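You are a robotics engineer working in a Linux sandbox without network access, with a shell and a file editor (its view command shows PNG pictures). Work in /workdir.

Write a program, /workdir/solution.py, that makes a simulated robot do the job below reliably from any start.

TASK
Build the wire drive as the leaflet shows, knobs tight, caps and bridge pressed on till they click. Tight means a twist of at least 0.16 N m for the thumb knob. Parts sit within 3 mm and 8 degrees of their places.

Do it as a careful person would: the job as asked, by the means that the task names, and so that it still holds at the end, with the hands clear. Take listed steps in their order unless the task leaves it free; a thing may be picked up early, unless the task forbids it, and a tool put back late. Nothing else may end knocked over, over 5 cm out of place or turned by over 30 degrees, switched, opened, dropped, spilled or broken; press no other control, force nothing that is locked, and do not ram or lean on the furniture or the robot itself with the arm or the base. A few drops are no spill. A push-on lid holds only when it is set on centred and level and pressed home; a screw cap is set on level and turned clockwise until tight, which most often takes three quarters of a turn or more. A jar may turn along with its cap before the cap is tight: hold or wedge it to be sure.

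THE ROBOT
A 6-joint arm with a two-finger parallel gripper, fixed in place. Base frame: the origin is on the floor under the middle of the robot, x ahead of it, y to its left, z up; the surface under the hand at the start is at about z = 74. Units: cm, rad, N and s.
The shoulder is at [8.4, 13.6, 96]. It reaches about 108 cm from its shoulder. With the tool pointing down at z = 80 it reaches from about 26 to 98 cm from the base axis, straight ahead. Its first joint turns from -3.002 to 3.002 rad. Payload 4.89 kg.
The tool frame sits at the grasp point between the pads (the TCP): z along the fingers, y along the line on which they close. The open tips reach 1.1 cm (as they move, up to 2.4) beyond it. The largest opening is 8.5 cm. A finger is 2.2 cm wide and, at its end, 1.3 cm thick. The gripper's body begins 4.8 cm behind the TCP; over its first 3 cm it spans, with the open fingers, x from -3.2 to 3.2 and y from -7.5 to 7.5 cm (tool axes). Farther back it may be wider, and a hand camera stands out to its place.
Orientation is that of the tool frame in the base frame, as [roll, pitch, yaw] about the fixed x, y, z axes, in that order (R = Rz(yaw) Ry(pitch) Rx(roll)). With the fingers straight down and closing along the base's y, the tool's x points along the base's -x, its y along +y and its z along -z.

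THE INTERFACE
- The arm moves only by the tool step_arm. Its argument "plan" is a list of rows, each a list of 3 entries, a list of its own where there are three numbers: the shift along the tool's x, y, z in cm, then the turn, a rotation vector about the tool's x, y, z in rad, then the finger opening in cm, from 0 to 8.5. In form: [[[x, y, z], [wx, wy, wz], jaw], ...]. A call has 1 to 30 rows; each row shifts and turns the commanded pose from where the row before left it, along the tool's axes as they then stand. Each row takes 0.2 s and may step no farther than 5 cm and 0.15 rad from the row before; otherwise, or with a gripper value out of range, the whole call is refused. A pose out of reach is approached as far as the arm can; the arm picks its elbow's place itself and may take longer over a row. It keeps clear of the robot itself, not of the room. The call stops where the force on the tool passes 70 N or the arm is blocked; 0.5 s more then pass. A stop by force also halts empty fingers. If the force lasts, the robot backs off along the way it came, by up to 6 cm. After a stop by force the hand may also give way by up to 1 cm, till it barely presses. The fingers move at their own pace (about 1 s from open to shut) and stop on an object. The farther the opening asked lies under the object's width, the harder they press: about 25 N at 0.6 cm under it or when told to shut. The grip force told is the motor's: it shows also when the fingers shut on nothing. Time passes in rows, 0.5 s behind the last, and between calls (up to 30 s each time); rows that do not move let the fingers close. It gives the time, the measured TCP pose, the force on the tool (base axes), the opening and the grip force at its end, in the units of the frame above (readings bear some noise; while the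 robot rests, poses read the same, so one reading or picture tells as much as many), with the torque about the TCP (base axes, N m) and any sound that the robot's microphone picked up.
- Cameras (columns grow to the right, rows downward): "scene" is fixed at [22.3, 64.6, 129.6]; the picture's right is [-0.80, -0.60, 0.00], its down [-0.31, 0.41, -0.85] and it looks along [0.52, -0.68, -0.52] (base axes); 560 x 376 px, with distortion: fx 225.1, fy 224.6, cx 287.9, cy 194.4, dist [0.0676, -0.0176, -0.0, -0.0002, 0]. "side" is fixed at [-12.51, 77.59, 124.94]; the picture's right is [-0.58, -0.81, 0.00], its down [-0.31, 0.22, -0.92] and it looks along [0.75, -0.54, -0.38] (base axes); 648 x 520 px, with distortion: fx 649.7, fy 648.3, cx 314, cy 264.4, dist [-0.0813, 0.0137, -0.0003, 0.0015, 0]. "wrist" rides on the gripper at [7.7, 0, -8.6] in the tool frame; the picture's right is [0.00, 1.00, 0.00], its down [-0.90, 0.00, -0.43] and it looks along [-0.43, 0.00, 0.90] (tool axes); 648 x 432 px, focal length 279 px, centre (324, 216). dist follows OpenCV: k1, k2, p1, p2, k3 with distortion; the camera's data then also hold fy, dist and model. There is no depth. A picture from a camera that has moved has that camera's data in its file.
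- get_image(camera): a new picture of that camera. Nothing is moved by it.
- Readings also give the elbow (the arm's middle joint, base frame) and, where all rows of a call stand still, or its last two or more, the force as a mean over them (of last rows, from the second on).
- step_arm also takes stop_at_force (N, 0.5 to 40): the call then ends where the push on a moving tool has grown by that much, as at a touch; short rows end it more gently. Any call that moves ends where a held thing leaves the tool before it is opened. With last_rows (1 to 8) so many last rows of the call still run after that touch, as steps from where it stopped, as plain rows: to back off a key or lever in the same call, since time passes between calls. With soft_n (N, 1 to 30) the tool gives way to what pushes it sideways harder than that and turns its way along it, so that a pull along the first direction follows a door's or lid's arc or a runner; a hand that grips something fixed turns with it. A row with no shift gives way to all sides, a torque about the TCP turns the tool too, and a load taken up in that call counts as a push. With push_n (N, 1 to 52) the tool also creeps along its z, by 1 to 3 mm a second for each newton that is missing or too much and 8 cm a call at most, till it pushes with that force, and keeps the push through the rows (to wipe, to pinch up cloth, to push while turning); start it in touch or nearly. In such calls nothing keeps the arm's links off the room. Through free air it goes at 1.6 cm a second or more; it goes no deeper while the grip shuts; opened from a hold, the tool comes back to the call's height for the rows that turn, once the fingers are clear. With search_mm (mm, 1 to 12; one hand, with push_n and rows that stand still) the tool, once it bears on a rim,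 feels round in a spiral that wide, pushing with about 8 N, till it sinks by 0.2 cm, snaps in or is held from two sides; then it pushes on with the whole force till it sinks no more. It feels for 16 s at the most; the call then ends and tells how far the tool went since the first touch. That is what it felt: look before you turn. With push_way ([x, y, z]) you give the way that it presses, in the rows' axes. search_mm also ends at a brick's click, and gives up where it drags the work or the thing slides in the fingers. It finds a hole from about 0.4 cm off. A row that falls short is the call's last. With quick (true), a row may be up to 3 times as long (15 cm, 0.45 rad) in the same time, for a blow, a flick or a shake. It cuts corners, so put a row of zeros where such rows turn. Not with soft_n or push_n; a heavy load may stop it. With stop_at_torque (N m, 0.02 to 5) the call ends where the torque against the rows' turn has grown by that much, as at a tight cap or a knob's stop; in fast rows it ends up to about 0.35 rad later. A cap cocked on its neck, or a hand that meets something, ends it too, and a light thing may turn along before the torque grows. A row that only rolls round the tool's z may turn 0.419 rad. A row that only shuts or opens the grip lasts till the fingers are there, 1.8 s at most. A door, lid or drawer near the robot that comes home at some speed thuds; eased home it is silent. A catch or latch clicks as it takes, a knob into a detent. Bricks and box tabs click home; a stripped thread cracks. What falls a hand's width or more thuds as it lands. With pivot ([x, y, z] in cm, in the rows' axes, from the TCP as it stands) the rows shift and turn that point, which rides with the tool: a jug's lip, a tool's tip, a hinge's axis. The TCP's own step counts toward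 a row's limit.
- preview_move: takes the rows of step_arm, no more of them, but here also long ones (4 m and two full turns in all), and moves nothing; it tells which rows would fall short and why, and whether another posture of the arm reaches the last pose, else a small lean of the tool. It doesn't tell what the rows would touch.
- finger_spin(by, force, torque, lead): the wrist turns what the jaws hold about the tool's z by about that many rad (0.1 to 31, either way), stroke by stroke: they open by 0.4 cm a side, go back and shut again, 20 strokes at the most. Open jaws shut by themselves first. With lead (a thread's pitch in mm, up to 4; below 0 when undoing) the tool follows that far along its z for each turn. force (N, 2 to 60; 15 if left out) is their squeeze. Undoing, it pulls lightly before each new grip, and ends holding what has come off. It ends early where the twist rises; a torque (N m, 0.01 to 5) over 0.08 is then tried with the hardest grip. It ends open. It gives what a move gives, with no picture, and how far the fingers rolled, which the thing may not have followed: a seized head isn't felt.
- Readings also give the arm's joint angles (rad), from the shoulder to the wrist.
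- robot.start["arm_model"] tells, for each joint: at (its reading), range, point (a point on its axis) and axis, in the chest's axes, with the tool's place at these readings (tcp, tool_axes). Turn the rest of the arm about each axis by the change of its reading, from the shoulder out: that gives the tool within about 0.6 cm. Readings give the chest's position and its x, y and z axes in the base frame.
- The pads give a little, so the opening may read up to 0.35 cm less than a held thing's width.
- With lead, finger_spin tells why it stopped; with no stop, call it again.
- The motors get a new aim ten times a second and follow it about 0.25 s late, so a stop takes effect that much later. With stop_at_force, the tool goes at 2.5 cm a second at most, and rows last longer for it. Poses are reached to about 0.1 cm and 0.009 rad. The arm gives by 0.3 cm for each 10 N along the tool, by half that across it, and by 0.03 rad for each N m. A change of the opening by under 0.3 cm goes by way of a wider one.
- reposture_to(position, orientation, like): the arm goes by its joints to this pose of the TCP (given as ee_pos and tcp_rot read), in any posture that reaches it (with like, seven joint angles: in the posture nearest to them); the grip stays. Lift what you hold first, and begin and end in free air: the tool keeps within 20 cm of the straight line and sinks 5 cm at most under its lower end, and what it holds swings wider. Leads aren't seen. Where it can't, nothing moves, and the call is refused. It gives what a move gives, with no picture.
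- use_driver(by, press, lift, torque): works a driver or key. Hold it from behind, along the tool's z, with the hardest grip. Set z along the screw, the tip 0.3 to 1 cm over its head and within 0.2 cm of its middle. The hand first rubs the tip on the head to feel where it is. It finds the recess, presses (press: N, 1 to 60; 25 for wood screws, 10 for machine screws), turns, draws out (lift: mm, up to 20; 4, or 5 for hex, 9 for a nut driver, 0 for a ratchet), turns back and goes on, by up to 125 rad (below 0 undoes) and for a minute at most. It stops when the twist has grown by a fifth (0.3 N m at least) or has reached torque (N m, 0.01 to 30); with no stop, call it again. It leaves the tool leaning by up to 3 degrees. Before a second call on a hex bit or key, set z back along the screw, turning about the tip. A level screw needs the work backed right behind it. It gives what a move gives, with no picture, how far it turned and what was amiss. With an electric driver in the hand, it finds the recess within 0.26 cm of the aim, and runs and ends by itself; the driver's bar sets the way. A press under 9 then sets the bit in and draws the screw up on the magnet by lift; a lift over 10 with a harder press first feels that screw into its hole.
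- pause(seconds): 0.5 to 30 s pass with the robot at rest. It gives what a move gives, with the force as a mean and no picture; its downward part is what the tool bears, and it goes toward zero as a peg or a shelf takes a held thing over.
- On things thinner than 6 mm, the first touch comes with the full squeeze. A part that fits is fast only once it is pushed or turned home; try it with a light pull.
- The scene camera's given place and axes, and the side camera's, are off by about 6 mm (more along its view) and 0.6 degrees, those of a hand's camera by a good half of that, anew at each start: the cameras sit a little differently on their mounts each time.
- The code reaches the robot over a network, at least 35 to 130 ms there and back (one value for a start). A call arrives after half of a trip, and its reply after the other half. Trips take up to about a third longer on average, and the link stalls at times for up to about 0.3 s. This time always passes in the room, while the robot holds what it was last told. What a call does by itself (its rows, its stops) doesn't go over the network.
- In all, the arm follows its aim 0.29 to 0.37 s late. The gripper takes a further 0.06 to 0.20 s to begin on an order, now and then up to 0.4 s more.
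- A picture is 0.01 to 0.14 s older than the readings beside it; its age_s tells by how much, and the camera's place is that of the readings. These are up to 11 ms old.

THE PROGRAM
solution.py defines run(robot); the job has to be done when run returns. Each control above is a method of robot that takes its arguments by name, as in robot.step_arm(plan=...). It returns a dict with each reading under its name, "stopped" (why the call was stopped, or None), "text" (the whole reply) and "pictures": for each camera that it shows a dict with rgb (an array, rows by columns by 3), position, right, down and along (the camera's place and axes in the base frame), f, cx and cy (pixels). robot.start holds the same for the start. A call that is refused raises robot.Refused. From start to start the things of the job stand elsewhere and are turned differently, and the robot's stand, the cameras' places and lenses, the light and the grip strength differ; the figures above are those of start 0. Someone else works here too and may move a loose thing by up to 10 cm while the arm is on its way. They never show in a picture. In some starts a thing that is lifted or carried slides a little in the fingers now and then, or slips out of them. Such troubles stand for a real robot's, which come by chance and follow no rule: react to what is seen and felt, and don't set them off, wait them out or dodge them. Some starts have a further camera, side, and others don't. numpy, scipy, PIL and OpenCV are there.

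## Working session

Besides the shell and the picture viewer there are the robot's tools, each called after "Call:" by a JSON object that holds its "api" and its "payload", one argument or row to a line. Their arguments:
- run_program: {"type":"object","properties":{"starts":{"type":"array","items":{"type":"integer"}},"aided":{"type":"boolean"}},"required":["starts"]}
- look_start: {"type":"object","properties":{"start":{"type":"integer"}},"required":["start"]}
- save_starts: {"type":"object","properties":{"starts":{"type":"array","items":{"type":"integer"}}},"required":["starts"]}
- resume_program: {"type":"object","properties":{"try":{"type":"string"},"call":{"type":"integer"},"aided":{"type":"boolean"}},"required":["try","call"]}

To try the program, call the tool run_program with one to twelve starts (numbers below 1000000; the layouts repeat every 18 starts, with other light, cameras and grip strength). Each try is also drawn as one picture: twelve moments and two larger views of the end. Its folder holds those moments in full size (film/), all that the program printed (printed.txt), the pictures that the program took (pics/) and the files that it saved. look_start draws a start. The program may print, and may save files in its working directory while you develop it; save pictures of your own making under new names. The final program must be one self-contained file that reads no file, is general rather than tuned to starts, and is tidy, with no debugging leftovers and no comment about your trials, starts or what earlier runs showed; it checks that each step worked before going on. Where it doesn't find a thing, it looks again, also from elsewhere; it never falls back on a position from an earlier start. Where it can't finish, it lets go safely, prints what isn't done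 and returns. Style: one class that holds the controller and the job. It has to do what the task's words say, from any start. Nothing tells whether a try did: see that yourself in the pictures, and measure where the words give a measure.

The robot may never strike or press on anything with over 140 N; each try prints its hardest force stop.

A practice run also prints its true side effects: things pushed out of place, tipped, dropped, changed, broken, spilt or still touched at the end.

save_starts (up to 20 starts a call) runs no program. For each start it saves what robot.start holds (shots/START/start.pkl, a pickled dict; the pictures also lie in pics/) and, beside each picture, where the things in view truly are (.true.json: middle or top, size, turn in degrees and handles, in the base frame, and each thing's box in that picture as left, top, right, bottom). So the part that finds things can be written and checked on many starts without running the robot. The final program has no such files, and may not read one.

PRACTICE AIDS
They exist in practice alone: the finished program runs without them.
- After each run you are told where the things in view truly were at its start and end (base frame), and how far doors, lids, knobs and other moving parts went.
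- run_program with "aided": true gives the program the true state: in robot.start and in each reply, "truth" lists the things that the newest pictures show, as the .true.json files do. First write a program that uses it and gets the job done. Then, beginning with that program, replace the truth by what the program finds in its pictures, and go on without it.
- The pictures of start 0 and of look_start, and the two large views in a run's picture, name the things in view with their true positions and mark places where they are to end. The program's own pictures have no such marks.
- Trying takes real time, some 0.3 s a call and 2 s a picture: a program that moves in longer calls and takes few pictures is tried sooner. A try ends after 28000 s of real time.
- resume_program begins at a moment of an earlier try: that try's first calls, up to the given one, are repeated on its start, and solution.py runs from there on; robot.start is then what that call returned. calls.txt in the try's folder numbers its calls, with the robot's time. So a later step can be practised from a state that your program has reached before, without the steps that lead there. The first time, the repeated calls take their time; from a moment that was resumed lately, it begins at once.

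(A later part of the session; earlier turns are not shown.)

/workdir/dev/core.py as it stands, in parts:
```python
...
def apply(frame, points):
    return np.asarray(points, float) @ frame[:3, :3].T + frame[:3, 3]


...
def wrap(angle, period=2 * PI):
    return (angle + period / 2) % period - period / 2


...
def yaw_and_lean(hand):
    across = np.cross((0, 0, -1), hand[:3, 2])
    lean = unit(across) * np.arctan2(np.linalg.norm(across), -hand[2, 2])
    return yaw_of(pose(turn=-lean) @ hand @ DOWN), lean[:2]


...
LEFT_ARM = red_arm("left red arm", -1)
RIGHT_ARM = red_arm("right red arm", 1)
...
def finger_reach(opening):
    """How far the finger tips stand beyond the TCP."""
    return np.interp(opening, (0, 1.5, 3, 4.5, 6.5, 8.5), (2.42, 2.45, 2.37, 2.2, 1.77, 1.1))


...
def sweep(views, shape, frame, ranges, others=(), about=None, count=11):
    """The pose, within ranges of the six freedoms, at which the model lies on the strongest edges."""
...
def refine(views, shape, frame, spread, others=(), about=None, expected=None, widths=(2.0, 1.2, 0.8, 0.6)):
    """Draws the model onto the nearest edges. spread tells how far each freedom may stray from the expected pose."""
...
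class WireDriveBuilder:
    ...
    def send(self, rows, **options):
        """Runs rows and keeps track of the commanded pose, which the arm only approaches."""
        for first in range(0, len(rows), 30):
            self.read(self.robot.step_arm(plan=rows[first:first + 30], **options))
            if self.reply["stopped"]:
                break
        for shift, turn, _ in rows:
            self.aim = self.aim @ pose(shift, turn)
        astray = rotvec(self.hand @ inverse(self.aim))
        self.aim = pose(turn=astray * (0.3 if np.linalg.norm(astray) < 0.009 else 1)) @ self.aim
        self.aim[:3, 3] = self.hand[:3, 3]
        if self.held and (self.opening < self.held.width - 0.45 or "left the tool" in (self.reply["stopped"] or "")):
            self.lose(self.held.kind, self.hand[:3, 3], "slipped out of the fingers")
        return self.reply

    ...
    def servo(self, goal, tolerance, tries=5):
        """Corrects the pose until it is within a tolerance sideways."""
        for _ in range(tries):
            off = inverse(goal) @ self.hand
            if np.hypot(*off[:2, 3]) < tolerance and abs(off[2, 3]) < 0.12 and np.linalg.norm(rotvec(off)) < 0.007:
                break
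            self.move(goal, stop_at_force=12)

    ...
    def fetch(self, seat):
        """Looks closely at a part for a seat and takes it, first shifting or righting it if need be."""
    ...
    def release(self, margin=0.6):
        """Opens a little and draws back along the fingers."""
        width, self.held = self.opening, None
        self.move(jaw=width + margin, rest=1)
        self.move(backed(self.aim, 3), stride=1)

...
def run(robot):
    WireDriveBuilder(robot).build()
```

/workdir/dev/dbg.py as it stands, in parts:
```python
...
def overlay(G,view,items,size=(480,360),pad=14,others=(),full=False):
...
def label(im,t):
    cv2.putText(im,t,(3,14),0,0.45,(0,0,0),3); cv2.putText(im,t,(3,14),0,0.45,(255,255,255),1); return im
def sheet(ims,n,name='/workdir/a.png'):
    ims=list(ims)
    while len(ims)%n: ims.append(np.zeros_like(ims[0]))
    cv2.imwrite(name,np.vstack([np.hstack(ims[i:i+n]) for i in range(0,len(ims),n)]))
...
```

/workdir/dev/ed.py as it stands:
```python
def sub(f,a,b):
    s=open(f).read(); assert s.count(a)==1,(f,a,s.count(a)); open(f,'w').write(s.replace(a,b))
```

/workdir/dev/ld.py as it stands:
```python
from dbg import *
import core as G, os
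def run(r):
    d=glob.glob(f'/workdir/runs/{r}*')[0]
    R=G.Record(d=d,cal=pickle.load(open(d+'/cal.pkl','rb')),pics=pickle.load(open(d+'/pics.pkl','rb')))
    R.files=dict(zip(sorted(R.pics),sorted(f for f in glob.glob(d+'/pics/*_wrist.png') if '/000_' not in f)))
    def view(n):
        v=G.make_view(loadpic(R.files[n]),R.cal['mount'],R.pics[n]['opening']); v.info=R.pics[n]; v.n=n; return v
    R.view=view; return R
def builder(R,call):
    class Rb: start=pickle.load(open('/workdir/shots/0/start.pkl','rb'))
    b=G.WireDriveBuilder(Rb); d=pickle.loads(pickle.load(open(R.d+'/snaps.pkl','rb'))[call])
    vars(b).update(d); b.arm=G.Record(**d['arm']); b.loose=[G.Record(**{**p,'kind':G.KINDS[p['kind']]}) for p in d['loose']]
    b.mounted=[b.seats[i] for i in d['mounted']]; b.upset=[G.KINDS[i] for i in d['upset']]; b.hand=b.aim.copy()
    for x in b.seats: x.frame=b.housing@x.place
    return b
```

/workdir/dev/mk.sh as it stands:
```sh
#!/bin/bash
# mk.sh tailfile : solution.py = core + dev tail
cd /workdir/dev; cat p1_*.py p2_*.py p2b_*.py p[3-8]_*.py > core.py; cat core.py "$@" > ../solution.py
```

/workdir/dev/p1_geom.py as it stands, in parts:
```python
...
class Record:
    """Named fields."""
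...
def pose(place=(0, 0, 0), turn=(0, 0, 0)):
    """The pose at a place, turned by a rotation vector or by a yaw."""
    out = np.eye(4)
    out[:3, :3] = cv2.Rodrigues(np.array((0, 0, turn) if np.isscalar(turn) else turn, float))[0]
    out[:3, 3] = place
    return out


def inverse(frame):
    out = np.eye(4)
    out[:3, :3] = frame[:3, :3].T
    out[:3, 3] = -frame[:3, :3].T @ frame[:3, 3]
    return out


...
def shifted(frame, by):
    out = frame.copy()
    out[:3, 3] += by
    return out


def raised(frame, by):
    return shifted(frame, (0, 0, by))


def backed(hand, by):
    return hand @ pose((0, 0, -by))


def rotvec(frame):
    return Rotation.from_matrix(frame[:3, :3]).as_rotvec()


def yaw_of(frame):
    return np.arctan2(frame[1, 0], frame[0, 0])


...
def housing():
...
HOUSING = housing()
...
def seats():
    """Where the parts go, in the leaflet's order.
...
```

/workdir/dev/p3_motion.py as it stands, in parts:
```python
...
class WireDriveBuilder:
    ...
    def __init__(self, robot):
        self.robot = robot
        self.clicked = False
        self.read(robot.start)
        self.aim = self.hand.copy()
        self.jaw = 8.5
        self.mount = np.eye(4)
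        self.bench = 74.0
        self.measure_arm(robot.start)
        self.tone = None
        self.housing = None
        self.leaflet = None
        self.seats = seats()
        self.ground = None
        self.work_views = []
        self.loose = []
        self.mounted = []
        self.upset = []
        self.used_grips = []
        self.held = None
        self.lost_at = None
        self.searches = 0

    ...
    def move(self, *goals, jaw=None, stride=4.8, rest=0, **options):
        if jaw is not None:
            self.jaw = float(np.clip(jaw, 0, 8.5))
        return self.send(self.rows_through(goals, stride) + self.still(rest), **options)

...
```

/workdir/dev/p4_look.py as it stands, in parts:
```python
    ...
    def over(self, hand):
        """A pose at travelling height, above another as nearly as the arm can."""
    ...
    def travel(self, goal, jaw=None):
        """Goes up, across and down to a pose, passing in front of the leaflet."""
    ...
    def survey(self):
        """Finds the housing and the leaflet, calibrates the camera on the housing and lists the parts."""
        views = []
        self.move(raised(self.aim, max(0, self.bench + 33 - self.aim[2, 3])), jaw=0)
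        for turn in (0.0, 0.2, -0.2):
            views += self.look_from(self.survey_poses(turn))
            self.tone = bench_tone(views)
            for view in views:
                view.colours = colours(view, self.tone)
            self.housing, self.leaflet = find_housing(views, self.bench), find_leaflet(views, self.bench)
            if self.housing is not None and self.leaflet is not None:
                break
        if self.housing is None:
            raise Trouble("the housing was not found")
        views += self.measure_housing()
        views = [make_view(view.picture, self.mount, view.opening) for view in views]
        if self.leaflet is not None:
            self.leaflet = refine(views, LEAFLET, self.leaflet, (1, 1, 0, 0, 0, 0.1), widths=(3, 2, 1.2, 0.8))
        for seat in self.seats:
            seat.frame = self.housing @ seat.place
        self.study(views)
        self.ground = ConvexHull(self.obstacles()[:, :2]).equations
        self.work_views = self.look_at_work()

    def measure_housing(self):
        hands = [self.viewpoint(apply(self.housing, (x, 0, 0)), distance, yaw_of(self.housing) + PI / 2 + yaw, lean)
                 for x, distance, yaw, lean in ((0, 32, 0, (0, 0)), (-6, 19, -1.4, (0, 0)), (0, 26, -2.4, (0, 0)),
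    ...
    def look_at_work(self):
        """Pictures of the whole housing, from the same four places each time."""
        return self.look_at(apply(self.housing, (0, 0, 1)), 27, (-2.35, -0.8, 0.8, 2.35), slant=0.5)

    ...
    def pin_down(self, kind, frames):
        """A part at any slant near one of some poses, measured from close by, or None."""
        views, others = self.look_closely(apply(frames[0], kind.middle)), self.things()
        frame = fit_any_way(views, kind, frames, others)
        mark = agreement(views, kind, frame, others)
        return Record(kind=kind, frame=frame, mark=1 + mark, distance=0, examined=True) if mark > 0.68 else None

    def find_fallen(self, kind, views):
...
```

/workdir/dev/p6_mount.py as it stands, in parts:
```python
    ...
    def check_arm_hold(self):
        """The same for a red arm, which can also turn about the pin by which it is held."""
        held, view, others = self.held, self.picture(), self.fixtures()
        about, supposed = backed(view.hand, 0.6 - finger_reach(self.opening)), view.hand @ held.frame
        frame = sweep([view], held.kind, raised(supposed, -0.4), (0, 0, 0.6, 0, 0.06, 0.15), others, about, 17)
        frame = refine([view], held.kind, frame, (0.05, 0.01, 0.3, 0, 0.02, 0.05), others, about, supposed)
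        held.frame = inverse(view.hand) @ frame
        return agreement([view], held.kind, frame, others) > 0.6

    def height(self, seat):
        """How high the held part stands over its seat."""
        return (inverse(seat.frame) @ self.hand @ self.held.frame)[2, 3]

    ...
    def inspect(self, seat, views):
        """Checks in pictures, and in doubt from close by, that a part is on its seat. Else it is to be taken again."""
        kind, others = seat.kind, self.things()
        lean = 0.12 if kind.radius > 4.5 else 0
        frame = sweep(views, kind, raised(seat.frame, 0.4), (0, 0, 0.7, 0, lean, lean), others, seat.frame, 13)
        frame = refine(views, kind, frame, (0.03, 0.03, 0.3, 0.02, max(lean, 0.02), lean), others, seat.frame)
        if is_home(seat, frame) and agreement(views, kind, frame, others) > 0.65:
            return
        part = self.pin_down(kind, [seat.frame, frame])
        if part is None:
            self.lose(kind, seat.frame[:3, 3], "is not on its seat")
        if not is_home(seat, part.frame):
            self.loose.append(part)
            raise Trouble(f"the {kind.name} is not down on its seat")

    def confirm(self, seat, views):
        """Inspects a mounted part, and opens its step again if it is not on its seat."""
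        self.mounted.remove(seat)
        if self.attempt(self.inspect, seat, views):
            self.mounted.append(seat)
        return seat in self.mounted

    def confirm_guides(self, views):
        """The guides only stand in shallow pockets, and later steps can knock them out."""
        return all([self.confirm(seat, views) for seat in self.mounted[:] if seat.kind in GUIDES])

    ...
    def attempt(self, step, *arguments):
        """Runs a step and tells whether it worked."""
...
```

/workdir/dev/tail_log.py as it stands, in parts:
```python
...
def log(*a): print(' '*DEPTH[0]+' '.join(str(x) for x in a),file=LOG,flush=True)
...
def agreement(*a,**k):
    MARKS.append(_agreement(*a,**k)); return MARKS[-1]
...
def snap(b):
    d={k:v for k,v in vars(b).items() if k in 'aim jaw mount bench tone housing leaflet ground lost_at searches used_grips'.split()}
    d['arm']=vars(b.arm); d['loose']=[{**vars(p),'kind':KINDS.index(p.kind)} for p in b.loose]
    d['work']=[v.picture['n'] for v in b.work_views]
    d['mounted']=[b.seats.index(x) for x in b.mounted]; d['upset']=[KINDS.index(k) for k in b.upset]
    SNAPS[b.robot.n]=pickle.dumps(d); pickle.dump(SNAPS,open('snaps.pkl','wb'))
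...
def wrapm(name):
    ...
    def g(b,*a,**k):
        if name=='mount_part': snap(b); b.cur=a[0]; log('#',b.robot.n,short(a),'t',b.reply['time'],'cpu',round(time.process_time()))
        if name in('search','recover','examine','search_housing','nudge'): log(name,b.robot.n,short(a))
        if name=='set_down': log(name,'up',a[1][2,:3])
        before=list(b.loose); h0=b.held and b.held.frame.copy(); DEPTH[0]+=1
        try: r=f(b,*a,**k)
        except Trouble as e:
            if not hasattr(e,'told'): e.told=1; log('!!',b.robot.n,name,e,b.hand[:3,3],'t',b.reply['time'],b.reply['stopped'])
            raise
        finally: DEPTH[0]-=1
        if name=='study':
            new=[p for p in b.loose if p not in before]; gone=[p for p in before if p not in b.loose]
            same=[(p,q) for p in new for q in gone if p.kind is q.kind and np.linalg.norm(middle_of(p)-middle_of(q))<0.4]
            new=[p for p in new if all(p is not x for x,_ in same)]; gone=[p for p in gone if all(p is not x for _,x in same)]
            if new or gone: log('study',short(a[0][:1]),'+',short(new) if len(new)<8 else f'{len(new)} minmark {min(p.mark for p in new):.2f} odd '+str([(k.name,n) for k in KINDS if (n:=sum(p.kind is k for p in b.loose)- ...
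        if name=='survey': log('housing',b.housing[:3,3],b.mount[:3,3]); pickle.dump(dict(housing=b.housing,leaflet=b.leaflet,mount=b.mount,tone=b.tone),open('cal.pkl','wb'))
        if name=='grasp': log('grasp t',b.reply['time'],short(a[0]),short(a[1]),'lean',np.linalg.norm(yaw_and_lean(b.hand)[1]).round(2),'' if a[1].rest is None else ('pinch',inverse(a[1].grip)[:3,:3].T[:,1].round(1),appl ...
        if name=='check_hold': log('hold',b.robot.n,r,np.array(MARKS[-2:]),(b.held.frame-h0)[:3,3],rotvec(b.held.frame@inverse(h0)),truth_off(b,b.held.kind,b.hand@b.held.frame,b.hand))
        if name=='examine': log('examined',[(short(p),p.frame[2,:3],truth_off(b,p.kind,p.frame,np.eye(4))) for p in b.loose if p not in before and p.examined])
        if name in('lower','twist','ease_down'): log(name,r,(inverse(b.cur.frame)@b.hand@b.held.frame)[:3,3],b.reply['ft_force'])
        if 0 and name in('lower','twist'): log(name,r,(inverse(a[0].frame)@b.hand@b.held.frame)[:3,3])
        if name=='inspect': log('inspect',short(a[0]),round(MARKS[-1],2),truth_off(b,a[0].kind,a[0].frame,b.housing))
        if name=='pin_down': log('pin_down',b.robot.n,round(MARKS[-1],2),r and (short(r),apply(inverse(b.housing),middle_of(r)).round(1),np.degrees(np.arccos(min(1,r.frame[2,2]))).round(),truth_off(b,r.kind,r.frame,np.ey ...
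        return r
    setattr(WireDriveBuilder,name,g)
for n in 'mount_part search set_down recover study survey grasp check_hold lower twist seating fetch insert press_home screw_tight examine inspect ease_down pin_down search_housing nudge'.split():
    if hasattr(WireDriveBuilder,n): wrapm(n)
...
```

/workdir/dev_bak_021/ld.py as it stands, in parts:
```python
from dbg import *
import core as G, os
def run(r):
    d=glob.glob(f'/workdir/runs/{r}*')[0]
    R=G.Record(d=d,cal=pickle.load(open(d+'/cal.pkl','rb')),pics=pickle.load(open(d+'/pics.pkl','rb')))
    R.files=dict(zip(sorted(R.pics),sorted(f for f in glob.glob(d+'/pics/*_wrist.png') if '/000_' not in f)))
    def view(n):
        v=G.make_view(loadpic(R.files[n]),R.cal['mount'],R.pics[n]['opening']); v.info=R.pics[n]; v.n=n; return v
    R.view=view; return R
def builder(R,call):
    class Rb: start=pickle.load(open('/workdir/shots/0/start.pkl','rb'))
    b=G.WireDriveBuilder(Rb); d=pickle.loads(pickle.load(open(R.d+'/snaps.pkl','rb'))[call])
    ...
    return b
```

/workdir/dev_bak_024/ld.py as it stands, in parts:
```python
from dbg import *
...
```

```bash
cd /workdir/dev; python3 - <<'EOF'
from ed import sub
sub('p3_motion.py','''        self.tone = None
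''','''        self.tone = None
        self.clarity = None
''')
sub('p4_look.py','''        self.work_views = self.look_at_work()

''','''        self.work_views = self.look_at_work()
        self.clarity = agreement(self.work_views, HOUSING, self.housing)

''')
sub('p4_look.py','''        mark = agreement(views, kind, frame, others)
        return Record(kind=kind, frame=frame, mark=1 + mark, distance=0, examined=True) if mark > 0.68 else None
''','''        mark = agreement(views, kind, frame, others) / self.clarity
        return Record(kind=kind, frame=frame, mark=1 + mark, distance=0, examined=True) if mark > 0.8 else None
''')
sub('p6_mount.py','''agreement(views, kind, frame, others) > 0.65:''','''agreement(views, kind, frame, others) > 0.74 * self.clarity:''')
sub('p6_mount.py','''frame, others) > 0.6
''','''frame, others) > 0.72 * self.clarity
''')
sub('tail_log.py',"'aim jaw mount bench tone ","'aim jaw mount bench tone clarity ")
sub('tail_log.py',"""        if name=='examine': log(""","""        if name=='check_arm_hold': log('armhold',b.robot.n,r,round(MARKS[-1],2),(b.held.frame-h0)[:3,3],rotvec(b.held.frame@inverse(h0))*10)
        if name=='examine': log(""")
sub('tail_log.py',"""if name in('lower','twist','ease_down'): log(name,r,(inverse(b.cur.frame)@b.hand@b.held.frame)[:3,3],b.reply['ft_force'])""","""if name in('lower','lower_arm','twist','ease_down'): log(name,r,(inverse(b.cur.frame)@b.hand@b.held.frame)[:3,3],b.reply['ft_force'],'yaw',round(1000*yaw_of(inverse(b.cur.frame)@b.hand@b.held.frame)))""")
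sub('tail_log.py',"check_hold lower twist","check_hold check_arm_hold lower_arm lower twist")
sub('tail_log.py',"""        if name=='inspect': log(""","""        if name=='inspect' and (a[0] is b.cur or MARKS[-1]<.8*b.clarity): log(""")
sub('tail_log.py',"""log('housing',b.housing[:3,3],b.mount[:3,3]);""","""log('housing',b.housing[:3,3],b.mount[:3,3],'clarity',round(b.clarity,2));""")
EOF
cat > tail_arm.py <<'EOF'
def MAIN(b):
    rng=np.random.default_rng(int(abs(b.robot.start['pictures']['wrist']['rgb'].sum()))%100000)
    b.survey()
    def go(seat):
        for _ in range(4):
            if seat in b.mounted: break
            if not b.attempt(b.mount_part,seat): b.attempt(b.recover,seat)
    for s in b.seats[:3]: go(s)
    for seat in b.seats[7:9]:
        b.cur=seat; b.fetch(seat); true=seat.frame.copy()
        for k in range(NREP):
            err=(0,0,0) if k<NREP//2 else rng.normal(0,(0.05,0.05,0.012))
            seat.frame=true@pose((err[0],err[1],0),float(err[2])); log('REP',k,np.array(err)*(1,1,10))
            ok=b.attempt(b.insert,seat); seat.frame=true
            if not b.held: b.fetch(seat); continue
            if k==NREP-1 and ok: break
            b.move(raised(b.aim,4.2-b.height(seat)),stride=0.6)
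            b.travel(shifted(b.over(b.aim),(-rng.uniform(2,8),rng.uniform(-5,5),0)))
        b.release(); b.move(backed(b.aim,2.5),rest=1); b.mounted.append(seat); v=b.look_at_work(); log(b.confirm(seat,v),b.confirm_guides(v))
NREP=16
EOF
bash mk.sh tail_log.py tail_arm.py
```

```text
(no output)
```

Call:
{"api": "run_program", "payload": {
  "starts": [125,126,59]
}}

```text
start 125: the simulator could not run this start; take another

start 126: the simulator could not run this start; take another

start 59: the simulator could not run this start; take another
```

```bash
cd /workdir; python3 -c "import solution; print('imports')"; df -h /workdir /tmp; du -sh runs shots dev* 2>/dev/null; ls runs | tail -4; free -g; ls -la runs/025* 2>/dev/null | head -20
```

```text
imports
Filesystem      Size  Used Avail Use% Mounted on
/dev/vda        252G  3.7G   78G   5% /
/dev/vda        252G  3.7G   78G   5% /
2.2G	runs
82M	shots
2.9M	dev
336K	dev_bak_013
392K	dev_bak_021
2.9M	dev_bak_024
024_start126
024_start127
024_start128
024_start129
               total        used        free      shared  buff/cache   available
Mem:               3           0           3           0           0           3
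Swap:              0           0           0
```

Call:
{"api": "run_program", "payload": {
  "starts": [130]
}}

```text
start 130: the program ran to its end; ended at 1055 s after 606 calls; force stops 0; side effects: none; picture: runs/026_start130/film.png
truly, at the start (base frame, cm): inlet guide middle [41.5, 23.4, 75.3], turned 123.0 degrees; middle guide middle [69.8, 6.4, 75.3], turned 54.0 degrees; outlet guide middle [72.5, -32.8, 75.3], turned -5.0 degrees; drive roll middle [46.9, 40.2, 74.6], turned 169.0 degrees; left red arm middle [66.8, 17.6, 75.7], turned -110.0 degrees; pressure roll middle [62.2, 38.7, 74.6], turned 179.0 degrees; tensioner middle [43.2, 65.5, 74.9], turned 90.0 degrees; drive roll middle [56.1, -16.0, 74.6], turned -76.0 degrees; right red arm middle [79.3, -22.8, 75.7], turned -64.0 degrees; pressure roll middle [69.5, -9.5, 74.6], turned 80.0 degrees; tensioner middle [56.1, -30.3, 74.9], turned 169.0 degrees; thumb knob middle [49.9, 14.1, 75.0], turned -108.0 degrees; yellow cap middle [51.7, 37.6, 74.6], turned 95.0 degrees; thumb knob middle [61.8, -13.1, 75.0], turned 159.0 degrees; yellow cap middle [47.0, 3.4, 74.6], turned -166.0 degrees; green bridge middle [64.8, 30.8, 74.8], turned -75.0 degrees
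truly, at the end (base frame, cm): inlet guide middle [56.7, 19.9, 78.3], turned -90.0 degrees; middle guide middle [56.7, 10.0, 78.3], turned 90.0 degrees; outlet guide middle [56.7, 0.1, 78.3], turned 90.0 degrees; drive roll middle [46.9, 40.2, 74.6], turned 169.0 degrees; left red arm middle [59.3, 15.0, 78.7], turned -90.0 degrees; pressure roll middle [62.2, 38.7, 74.6], turned 179.0 degrees; tensioner middle [43.2, 65.5, 74.9], turned 90.0 degrees; drive roll middle [56.1, -16.0, 74.6], turned -76.0 degrees; right red arm middle [65.8, 3.1, 77.5], turned -168.0 degrees; pressure roll middle [69.5, -9.5, 74.6], turned 80.0 degrees; tensioner middle [56.1, -30.3, 74.9], turned 169.0 degrees; thumb knob middle [49.9, 14.1, 75.0], turned -108.0 degrees; yellow cap middle [51.7, 37.6, 74.6], turned 95.0 degrees; thumb knob middle [61.8, -13.1, 75.0], turned 159.0 degrees; yellow cap middle [47.0, 3.4, 74.6], turned -166.0 degrees; green bridge middle [64.8, 30.8, 74.8], turned -75.0 degrees
the right red arm did not go onto its seat
the right red arm did not go onto its seat
the right red arm is not on its seat
```

```bash
cd /workdir; sed -e 's/step_arm //; s/stop_at_force/saf/' runs/026_start130/log.txt | cut -c1-150 | sed -n '20,260p'
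```

```text
 inspect <middle guide 0.0> 0.83 
# 110 [<outlet guide 11.2>] t 233.4 cpu 48
  grasp t 246.4 <outlet guide [ 71.6 -32.8  75.3] up1.0 m1.68> {opening=2.60 mark=2.34 width=1.20} lean 0.0  w 1.19 38.5 
  hold 119 True [0.6  0.64] [-0. -0. -0.] [ 0.  0. -0.] 
   . 125 {'saf': 8} [ 0.01 -0.03  0.02] F [-0.3, 0.8, -0.1] w 1.19 touch 
  lower True [ 0.01 -0.03  0.02] [-0.3, 0.8, -0.1] yaw -1
 inspect <outlet guide 11.2> 0.7 
 inspect <outlet guide 11.2> 0.7 
 grasp t 295.8 <left red arm [67.  17.9 74.7] up1.0 m2.05> {opening=2.38 mark=2.38 width=0.98} lean 0.01  w 1.02 42.9 
REP 0 [0 0 0]
 armhold 146 True 0.77 [-0.09 -0.    0.05] [-0.   -0.21 -0.03]
  . 152 {'saf': 8} [-0.01 -0.03  0.39] F [0.1, 0.0, 1.0] w 1.02 touch 
  armhold 154 True 0.71 [-0.1   0.02 -0.03] [ 0.   -0.03 -0.28]
  . 156 {'saf': 8} [ 0.01 -0.02 -0.03] F [0.3, -0.5, 0.7] w 1.02 touch 
 lower_arm True [ 0.01 -0.02 -0.03] [0.3, -0.5, 0.7] yaw -7
REP 1 [0 0 0]
 armhold 160 True 0.78 [-0.08  0.01 -0.02] [-0.   -0.15 -0.19]
  . 163 {'saf': 8} [ 0.02 -0.1   0.44] F [-0.6, 0.5, 0.2] w 1.02 touch 
  armhold 165 True 0.77 [-0.12  0.04 -0.03] [ 0.    0.14 -0.45]
  . 168 {'saf': 8} [ 0.01 -0.12 -0.02] F [0.5, 0.8, 0.4] w 1.02 touch 
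 lower_arm True [ 0.01 -0.12 -0.02] [0.5, 0.8, 0.4] yaw -9
REP 2 [0 0 0]
 armhold 172 True 0.77 [-0.19  0.05 -0.01] [ 0.   -0.21 -0.45]
  . 175 {'saf': 8} [ 0.04 -0.13  0.43] F [-0.2, -0.3, -0.8] w 0.96 touch 
  armhold 177 True 0.78 [-0.13  0.06 -0.04] [ 0.    0.03 -0.42]
  . 179 {'saf': 8} [0.01 0.05 0.05] F [-0.2, 0.5, 0.2] w 0.96 touch 
 lower_arm True [0.01 0.05 0.05] [-0.2, 0.5, 0.2] yaw -1
REP 3 [0 0 0]
 armhold 183 True 0.82 [ 0.01 -0.    0.03] [ 0.   -0.03  0.03]
  . 187 {'saf': 8} [-0.02  0.12  0.49] F [-0.8, -0.6, -1.3] w 1.03 touch 
  armhold 189 True 0.76 [ 0.11 -0.04  0.01] [-0.    0.04  0.3 ]
  . 192 {'saf': 8} [ 0.02 -0.07 -0.08] F [0.8, 0.3, -0.2] w 0.96 touch 
 lower_arm True [ 0.02 -0.07 -0.08] [0.8, 0.3, -0.2] yaw -7
REP 4 [0 0 0]
 armhold 196 True 0.8 [-0.15  0.06 -0.04] [-0.   -0.18 -0.42]
  . 199 {'saf': 8} [-0.04  0.16  0.64] F [-0.9, -0.4, -0.6] w 0.99 touch 
  armhold 201 True 0.76 [ 0.14 -0.06  0.01] [-0.    0.07  0.4 ]
 lower_arm True [ 0.01 -0.   -0.03] [-1.4, 2.8, 6.2] yaw -5
REP 5 [0 0 0]
 armhold 207 True 0.79 [-0.06  0.02 -0.04] [-0.   -0.1  -0.19]
  . 212 {'saf': 8} [-0.01  0.01 -0.04] F [0.3, 1.0, -0.1] w 0.95 touch 
 lower_arm True [-0.01  0.01 -0.04] [0.3, 1.0, -0.1] yaw -1
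REP 6 [0 0 0]
 armhold 216 True 0.79 [-0.02  0.   -0.01] [-0.   -0.1  -0.01]
  . 221 {'saf': 8} [-0.06  0.1  -0.02] F [-3.6, -0.5, 1.6] w 1.0 touch 
 lower_arm True [-0.06  0.1  -0.02] [-3.6, -0.5, 1.6] yaw 8
REP 7 [0 0 0]
 armhold 225 True 0.76 [ 0.1  -0.04  0.02] [-0.   -0.01  0.28]
  . 231 {'saf': 8} [-0.05  0.09 -0.02] F [-0.9, 0.1, -0.2] w 1.0 touch 
 lower_arm True [-0.05  0.09 -0.02] [-0.9, 0.1, -0.2] yaw 6
REP 8 [ 0.    0.01 -0.17]
 armhold 235 True 0.8 [ 0.06 -0.02 -0.03] [-0.   -0.04  0.14]
  . 240 {'saf': 8} [-0.04 -0.06 -0.04] F [0.6, 0.2, 0.0] w 1.0 touch 
 lower_arm True [-0.04 -0.06 -0.04] [0.6, 0.2, 0.0] yaw -1
REP 9 [ 0.03  0.01 -0.14]
 armhold 244 True 0.79 [-0.08  0.02 -0.03] [-0.   -0.14 -0.18]
  . 250 {'saf': 8} [-0.02  0.05  2.83] F [-0.1, 1.0, 0.0] w 1.0 touch 
  . 251 {'push_n': 7} [-0.01  0.02  2.82] F [-0.1, 5.9, 7.5] w 1.0  
   . 254 {'saf': 9} [-0.04 -0.1  -0.05] F [0.0, -0.5, 0.5] w 0.95 touch 
  ease_down None [-0.04 -0.1  -0.05] [0.0, -0.5, 0.5] yaw -5
 lower_arm True [-0.04 -0.1  -0.05] [0.0, -0.5, 0.5] yaw -5
REP 10 [-0.12 -0.08 -0.12]
 armhold 258 True 0.8 [-0.1   0.03 -0.03] [ 0.   -0.12 -0.25]
  . 263 {'saf': 8} [ 0.08 -0.05 -0.03] F [0.8, -1.1, 0.3] w 0.95 touch 
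 lower_arm True [ 0.08 -0.05 -0.03] [0.8, -1.1, 0.3] yaw 2
REP 11 [ 0.03  0.01 -0.01]
 armhold 267 True 0.81 [-0.15  0.06 -0.03] [-0.   -0.15 -0.4 ]
  . 272 {'saf': 8} [-0.02 -0.08 -0.03] F [-0.4, 0.0, 0.5] w 1.01 touch 
 lower_arm True [-0.02 -0.08 -0.03] [-0.4, 0.0, 0.5] yaw 0
REP 12 [-0.04  0.06  0.02]
 armhold 276 True 0.8 [-0.11  0.05 -0.02] [ 0.   -0.1  -0.29]
  . 278 {'saf': 8} [0.02 0.06 2.83] F [0.4, 0.2, 0.4] w 1.01 touch 
  . 279 {'push_n': 7} [0.02 0.05 2.82] F [-0.6, 3.9, 7.1] w 1.01  
   . 282 {'saf': 9} [ 0.01  0.   -0.05] F [-0.8, 0.0, 0.2] w 1.01 touch 
  ease_down None [ 0.01  0.   -0.05] [-0.8, 0.0, 0.2] yaw 2
 lower_arm True [ 0.01  0.   -0.05] [-0.8, 0.0, 0.2] yaw 2
REP 13 [ 0.02  0.02 -0.11]
 armhold 286 True 0.8 [ 0.02 -0.01 -0.  ] [-0.   -0.04  0.07]
  . 290 {'saf': 8} [-0.02  0.12  0.62] F [-1.4, 0.4, -0.5] w 0.94 touch 
  armhold 292 True 0.79 [ 0.08 -0.04 -0.03] [-0.    0.03  0.25]
  . 294 {'saf': 8} [-0.02 -0.01 -0.02] F [-1.5, 1.9, 0.4] w 0.94 touch 
 lower_arm True [-0.02 -0.01 -0.02] [-1.5, 1.9, 0.4] yaw -2
REP 14 [-0.03  0.06  0.08]
 armhold 298 True 0.8 [0.   0.   0.02] [-0.   -0.08 -0.01]
  . 304 {'saf': 8} [0.05 0.06 2.86] F [1.0, 1.2, 0.2] w 0.94 touch 
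  . 305 {'push_n': 7} [0.03 0.03 2.83] F [1.1, 1.9, 3.6] w 0.94  
   . 308 {'saf': 9} [ 0.02  0.04 -0.02] F [-0.3, 0.5, 0.6] w 0.94 touch 
  ease_down None [ 0.02  0.04 -0.02] [-0.3, 0.5, 0.6] yaw 2
 lower_arm True [ 0.02  0.04 -0.02] [-0.3, 0.5, 0.6] yaw 2
REP 15 [-0.01  0.05 -0.1 ]
 armhold 312 True 0.8 [ 0.06 -0.02 -0.01] [-0.    0.02  0.14]
  . 318 {'saf': 8} [-0.06  0.02  2.76] F [0.7, -0.7, -0.7] w 0.94 touch 
  . 319 {'push_n': 7} [-0.07  0.02  2.25] F [-0.2, 0.2, -0.5] w 0.94  
   . 322 {'saf': 9} [-0.06  0.03  0.56] F [-3.2, -2.7, 0.4] w 0.94 touch 
  ease_down None [-0.06  0.03  0.56] [-3.2, -2.7, 0.4] yaw 0
  armhold 324 True 0.79 [ 0.07 -0.03 -0.02] [0.   0.07 0.18]
  . 326 {'saf': 8} [-0.03 -0.04  0.47] F [0.3, -0.7, -1.7] w 0.94 touch 
  armhold 328 True 0.79 [-0.02  0.   -0.01] [-0.   -0.07 -0.03]
  . 330 {'saf': 8} [ 0.03  0.01 -0.  ] F [-0.1, -0.4, 0.6] w 0.94 touch 
 lower_arm True [ 0.03  0.01 -0.  ] [-0.1, -0.4, 0.6] yaw 9
inspect <left red arm -1.3> 0.78 
True True
 study [pic343] + [<right red arm [ 76.2 -28.5  74.7] up1.0 m2.06>] - [<right red arm [ 79.4 -23.2  74.7] up1.0 m2.02>]
 grasp t 645.1 <right red arm [ 76.2 -28.5  74.7] up1.0 m2.06> {opening=2.38 mark=2.37 width=0.98} lean 0.0  w 0.99 42.9 
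REP 0 [0 0 0]
 armhold 353 True 0.82 [-0.04  0.    0.05] [-0.   -0.14 -0.04]
  . 357 {'saf': 8} [-0.05 -0.1   0.49] F [0.6, 0.5, 0.4] w 0.99 touch 
  armhold 359 True 0.8 [-0.11 -0.02 -0.04] [-0.   -0.08  0.3 ]
  . 362 {'saf': 8} [-0.01 -0.01 -0.05] F [1.0, 0.2, 0.1] w 0.99 touch 
 lower_arm True [-0.01 -0.01 -0.05] [1.0, 0.2, 0.1] yaw 7
REP 1 [0 0 0]
 armhold 366 True 0.82 [-0.05 -0.    0.02] [ 0.   -0.08  0.06]
  . 372 {'saf': 8} [-0.05 -0.11  0.46] F [0.1, 0.0, 0.0] w 0.99 touch 
  armhold 374 True 0.77 [-0.18 -0.06 -0.04] [-0.   -0.03  0.54]
  . 378 {'saf': 8} [ 0.   -0.05 -0.02] F [0.6, 1.3, 0.9] w 0.99 touch 
 lower_arm True [ 0.   -0.05 -0.02] [0.6, 1.3, 0.9] yaw 3
REP 2 [0 0 0]
 armhold 382 True 0.83 [-0.07 -0.02  0.  ] [-0.   -0.08  0.16]
  . 384 {'saf': 8} [-0.04  0.06 -0.03] F [-0.4, -0.1, 0.1] w 0.99 touch 
 lower_arm True [-0.04  0.06 -0.03] [-0.4, -0.1, 0.1] yaw 3
REP 3 [0 0 0]
 armhold 388 True 0.82 [-0.01 -0.    0.  ] [ 0.   -0.03  0.02]
  . 394 {'saf': 8} [-0.    0.04 -0.05] F [1.1, 0.5, 1.0] w 0.99 touch 
 lower_arm True [-0.    0.04 -0.05] [1.1, 0.5, 1.0] yaw 1
REP 4 [0 0 0]
 armhold 398 True 0.83 [-0.03 -0.01 -0.  ] [ 0.   -0.04  0.07]
  . 404 {'saf': 8} [ 0.01  0.04 -0.05] F [-0.4, 1.8, 0.4] w 0.99 touch 
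 lower_arm True [ 0.01  0.04 -0.05] [-0.4, 1.8, 0.4] yaw 4
REP 5 [0 0 0]
 armhold 408 True 0.85 [ 0.    0.   -0.02] [ 0.    0.03 -0.02]
  . 412 {'saf': 8} [-0.05  0.09 -0.05] F [-2.5, -1.0, -0.1] w 0.99 touch 
 lower_arm True [-0.05  0.09 -0.05] [-2.5, -1.0, -0.1] yaw 4
REP 6 [0 0 0]
 armhold 416 True 0.83 [ 0.02  0.   -0.  ] [-0.    0.01 -0.03]
  . 420 {'saf': 8} [-0.04  0.04 -0.03] F [0.4, 0.1, 0.5] w 0.99 touch 
 lower_arm True [-0.04  0.04 -0.03] [0.4, 0.1, 0.5] yaw -2
REP 7 [0 0 0]
 armhold 424 True 0.85 [-0.01 -0.01  0.  ] [ 0.   -0.01  0.04]
  . 427 {'saf': 8} [-0.06  0.07  0.35] F [-2.1, -1.9, -1.6] w 0.99 touch 
  armhold 429 True 0.8 [ 0.02  0.01 -0.01] [-0.    0.   -0.04]
 lower_arm True [-0.02  0.07 -0.02] [-0.6, 1.4, 4.3] yaw 4
REP 8 [ 0.05  0.09 -0.21]
 armhold 437 True 0.85 [-0.02 -0.01  0.01] [0.   0.03 0.06]
  . 443 {'saf': 8} [-0.11 -0.04  0.35] F [2.3, -1.3, -0.6] w 0.99 touch 
  armhold 445 True 0.79 [-0.09 -0.05 -0.  ] [-0.    0.1   0.37]
  . 451 {'saf': 8} [-0.01  0.07  0.02] F [-0.9, 3.6, 0.6] w 0.99 touch 
 lower_arm True [-0.01  0.07  0.02] [-0.9, 3.6, 0.6] yaw 3
REP 9 [0.02 0.   0.02]
 armhold 455 True 0.81 [0.08 0.04 0.02] [-0.    0.04 -0.3 ]
  . 458 {'saf': 8} [-0.02  0.   -0.02] F [0.5, 0.8, 0.4] w 0.99 touch 
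 lower_arm True [-0.02  0.   -0.02] [0.5, 0.8, 0.4] yaw -1
REP 10 [ 0.09 -0.06  0.06]
 armhold 462 True 0.82 [-0.05 -0.02 -0.  ] [-0.    0.02  0.16]
  . 465 {'saf': 8} [ 0.06 -0.06  2.86] F [-0.2, 0.6, -0.2] w 0.99 touch 
  . 466 {'push_n': 7} [-0.04  0.02  2.76] F [1.4, 1.4, 3.2] w 0.99  
   . 469 {'saf': 9} [-0.11 -0.05 -0.05] F [2.7, 4.8, -1.8] w 0.99 touch 
  ease_down None [-0.11 -0.05 -0.05] [2.7, 4.8, -1.8] yaw -1
 lower_arm True [-0.11 -0.05 -0.05] [2.7, 4.8, -1.8] yaw -1
REP 11 [-0.01  0.01  0.15]
 armhold 473 True 0.83 [-0.16 -0.04 -0.05] [ 0.   -0.29  0.29]
  . 479 {'saf': 8} [-0.06  0.1   2.79] F [-0.1, 0.0, -0.5] w 0.99 touch 
  . 480 {'push_n': 7} [-0.05  0.1   2.77] F [-1.1, -1.6, 6.9] w 0.99  
   . 483 {'saf': 9} [-0.06  0.04  0.46] F [-0.9, -0.4, -1.3] w 0.97 touch 
  ease_down None [-0.06  0.04  0.46] [-0.9, -0.4, -1.3] yaw -1
  armhold 485 True 0.78 [-0.03 -0.01 -0.02] [ 0.   -0.1   0.05]
  . 489 {'saf': 8} [-0.   -0.03 -0.08] F [1.1, 0.2, 1.3] w 0.97 touch 
 lower_arm True [-0.   -0.03 -0.08] [1.1, 0.2, 1.3] yaw 7
REP 12 [-0.14  0.06 -0.08]
 armhold 493 True 0.82 [-0.06 -0.02 -0.01] [-0.   -0.08  0.17]
  . 499 {'saf': 8} [ 0.1   0.03 -0.04] F [0.8, -0.3, 0.3] w 0.97 touch 
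 lower_arm True [ 0.1   0.03 -0.04] [0.8, -0.3, 0.3] yaw -2
REP 13 [-0.04 -0.03 -0.12]
 armhold 503 True 0.78 [ 0.02  0.01 -0.01] [ 0.   -0.01 -0.04]
  . 505 {'saf': 8} [0.05 0.13 0.42] F [-0.2, 2.2, -1.3] w 1.0 touch 
  armhold 507 True 0.78 [ 0.05  0.04 -0.01] [-0.   -0.11 -0.25]
  . 510 {'saf': 8} [-0.03 -0.13  0.4 ] F [2.0, 0.1, 0.3] w 1.02 touch 
  armhold 512 True 0.78 [-0.17 -0.08 -0.03] [ 0.   -0.06  0.53]
  . 516 {'saf': 8} [-0.   -0.05  0.52] F [1.5, -0.4, -0.4] w 0.99 touch 
  armhold 518 True 0.78 [-0.12 -0.06  0.  ] [ 0.   -0.    0.36]
  . 521 {'saf': 8} [ 0.02 -0.05 -0.07] F [0.1, -0.1, 0.2] w 0.99 touch 
 lower_arm True [ 0.02 -0.05 -0.07] [0.1, -0.1, 0.2] yaw 18
REP 14 [-0.04 -0.05 -0.06]
 armhold 525 True 0.82 [-0.08 -0.03 -0.01] [-0.   -0.13  0.19]
  . 528 {'saf': 8} [-0.02  0.04  0.37] F [2.7, 0.0, -1.2] w 0.99 touch 
  armhold 530 True 0.75 [-0.11 -0.07 -0.02] [-0.    0.06  0.36]
  . 533 {'saf': 8} [-0.   -0.13  0.44] F [1.8, 0.2, -0.9] w 0.99 touch 
  armhold 535 True 0.79 [-0.22 -0.14  0.02] [-0.    0.01  0.7 ]
  . 537 {'saf': 8} [0.01 0.02 0.33] F [0.3, 0.5, -0.6] w 0.99 touch 
  armhold 539 True 0.76 [-0.13 -0.11  0.02] [-0.    0.14  0.5 ]
  . 541 {'saf': 8} [-0.01 -0.03  0.31] F [0.8, -0.3, -0.3] w 0.99 touch 
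  armhold 543 True 0.72 [-0.12 -0.12  0.05] [-0.01  0.25  0.55]
  . 547 {'saf': 8} [-0.02  0.06  0.33] F [0.9, 0.5, 0.6] w 0.99 touch 
  armhold 549 True 0.75 [-0.11 -0.13  0.06] [-0.    0.24  0.54]
 lower_arm False [0.02 0.13 0.56] [1.3, -1.1, -4.5] yaw -76
 armhold 551 True 0.69 [-0.   -0.04  0.08] [-0.    0.24  0.16]
  . 557 {'saf': 8} [ 0.1  -0.05  1.44] F [1.2, -2.1, 0.1] w 0.96 touch 
  . 558 {'push_n': 7} [ 0.08 -0.06  1.45] F [1.1, -2.1, 4.1] w 0.96  
   . 561 {'saf': 9} [ 0.08 -0.13  1.36] F [0.7, -2.6, 0.5] w 0.96 touch 
  ease_down None [ 0.08 -0.13  1.36] [0.7, -2.6, 0.5] yaw -3
  armhold 563 True 0.61 [-0.33 -0.27 -0.08] [ 0.   -0.54  0.96]
  . 569 {'saf': 8} [-0.02  0.06  0.25] F [2.5, -3.8, -2.0] w 1.01 touch 
  armhold 571 True 0.58 [-0.12 -0.26  0.16] [-0.    0.31  0.88]
  . 577 {'saf': 8} [0.09 0.2  0.4 ] F [0.0, 4.2, -2.3] w 1.01 touch 
  armhold 579 False 0.49 [0.15 0.18 0.36] [ 0.    0.18 -0.63]
 lower_arm False [ 0.06 -0.08  0.46] [-0.6, 6.0, -2.9] yaw 51
 !! 580 insert the right red arm did not go onto its seat [58.37  5.25 85.1 ] t 1003.9 None
REP 15 [-0.01 -0.02 -0.19]
 armhold 584 False 0.5 [-0.24 -0.18 -0.17] [ 0.01 -0.22  0.58]
 !! 584 insert the right red arm did not go onto its seat [58.6   5.33 85.92] t 1008.2 None
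 pin_down 606 0.24 None
 !! 606 inspect the right red arm is not on its seat [62.11  4.96 92.51] t 1055.2 None
False True
END 4 t 1055.2 cpu 72
```

```bash
cd /workdir/dev; cat > y9.py <<'EOF'
from ld import *
from core import *
from ld import run
import re,os,time,sys
S=seats(); R=run(sys.argv[1]); H=R.cal['housing']; ims=[]
for n in sorted(R.pics):
    held=R.pics[n]['held']
    if not held or 'red' not in held[0] or not int(sys.argv[2])<=n<=int(sys.argv[3]): continue
    kind=LEFT_ARM if 'left' in held[0] else RIGHT_ARM; side=-1 if kind is LEFT_ARM else 1
    v=R.view(n); sup=v.hand@held[1]; about=backed(v.hand,0.6-finger_reach(1))
    others=[(HOUSING,H)]+[(s.kind,H@s.place) for s in S[:3]]
    fit=sweep([v],kind,raised(sup,-.4),(0,0,0.6,0,0.06,0.15),others,about,17)
    fit=refine([v],kind,fit,(0.2,0.1,0.3,0.03,0.05,0.05),others,about,sup)
    seat=H@pose((side*1.3,2.73,0)); d=inverse(seat)@fit; h=inverse(seat)@v.hand
    pin=(side*3.2,-.72,1.95)
    print(n,'hole',d[:3,3],'rot',rotvec(d)*[1,side,side],'pin',apply(d,pin)[:2]-pin[:2],'hand',apply(h,(0,0,finger_reach(1)-.6))[:2]-pin[:2],'hyaw',round(side*wrap(yaw_and_lean(v.hand)[0]),3),'lean',yaw_and_lean(v.hand)[1],'pin in hand',apply(inverse(v.hand)@fit,pin),f'{agreement([v],kind,fit,others):.2f}')
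    ims.append(label(overlay(G,v,[(kind,fit)],size=(600,300),pad=40),str(n)))
sheet(ims[:12],3)
EOF
python3 y9.py 026_start130 503 584
```

```text
503 hole [-0.194 -0.58   4.634] rot [0.001 0.    0.002] pin [-0.192 -0.581] hand [-0.187 -0.675] hyaw 0.181 lean [-0.003  0.07 ] pin in hand [-0.089 -0.011  1.78 ] 0.78
507 hole [0.023 0.079 0.829] rot [ 0.017 -0.004  0.018] pin [0.029 0.1  ] hand [0.052 0.016] hyaw 0.176 lean [-0.004  0.072] pin in hand [-0.082  0.009  1.775] 0.79
512 hole [0.055 0.037 0.678] rot [ 0.005 -0.007 -0.057] pin [-0.005 -0.156] hand [-0.003 -0.251] hyaw 0.151 lean [-0.006  0.086] pin in hand [-0.087 -0.012  1.761] 0.79
518 hole [0.016 0.044 0.921] rot [ 0.001 -0.003 -0.051] pin [-0.029 -0.124] hand [-0.025 -0.236] hyaw 0.194 lean [-0.004  0.086] pin in hand [-0.105 -0.016  1.762] 0.79
525 hole [-0.054  0.081  4.711] rot [ 0.012  0.007 -0.013] pin [-0.05   0.012] hand [-0.038 -0.095] hyaw 0.248 lean [-0.004  0.089] pin in hand [-0.099 -0.014  1.756] 0.83
530 hole [-0.044  0.021  0.749] rot [-0.013 -0.007 -0.043] pin [-0.09  -0.093] hand [-0.067 -0.218] hyaw 0.259 lean [-0.01  0.1 ] pin in hand [-0.115 -0.008  1.711] 0.74
535 hole [0.035 0.005 0.809] rot [ 0.   -0.   -0.06] pin [-0.014 -0.191] hand [ 0.007 -0.342] hyaw 0.309 lean [-0.005  0.092] pin in hand [-0.141 -0.024  1.742] 0.78
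539 hole [ 0.038 -0.01   0.556] rot [-0.026  0.001 -0.051] pin [ 0.    -0.128] hand [ 0.027 -0.291] hyaw 0.363 lean [-0.007  0.097] pin in hand [-0.151 -0.03   1.713] 0.79
543 hole [ 0.01  -0.019  0.634] rot [-0.025 -0.009 -0.033] pin [-0.031 -0.08 ] hand [ 0.026 -0.238] hyaw 0.435 lean [-0.009  0.079] pin in hand [-0.155 -0.011  1.662] 0.79
549 hole [ 0.001 -0.054  0.646] rot [-0.037 -0.009 -0.07 ] pin [-0.071 -0.209] hand [-0.01  -0.406] hyaw 0.453 lean [0.006 0.059] pin in hand [-0.196 -0.027  1.678] 0.78
551 hole [ 0.011 -0.13   3.984] rot [-0.059 -0.008 -0.081] pin [-0.069 -0.274] hand [-0.004 -0.515] hyaw 0.454 lean [0.01 0.06] pin in hand [-0.24  -0.045  1.74 ] 0.78
563 hole [-0.009  0.101  1.967] rot [ 0.057  0.062 -0.077] pin [ 0.036 -0.258] hand [ 0.096 -0.489] hyaw 0.543 lean [0.026 0.019] pin in hand [-0.229 -0.066  1.764] 0.80
571 hole [ 0.002 -0.125  0.364] rot [-0.037 -0.03  -0.078] pin [-0.12  -0.301] hand [-0.051 -0.494] hyaw 0.645 lean [-0.005  0.064] pin in hand [-0.193 -0.06   1.798] 0.66
579 hole [ 0.085 -0.207  0.586] rot [-0.029 -0.012  0.045] pin [ 0.092 -0.012] hand [ 0.195 -0.216] hyaw 0.715 lean [0.023 0.035] pin in hand [-0.225 -0.066  2.075] 0.51
584 hole [0.    0.367 5.043] rot [-0.004  0.015 -0.08 ] pin [-0.036  0.113] hand [ 0.09  -0.203] hyaw 0.644 lean [0.026 0.022] pin in hand [-0.328 -0.093  1.96 ] 0.60
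```

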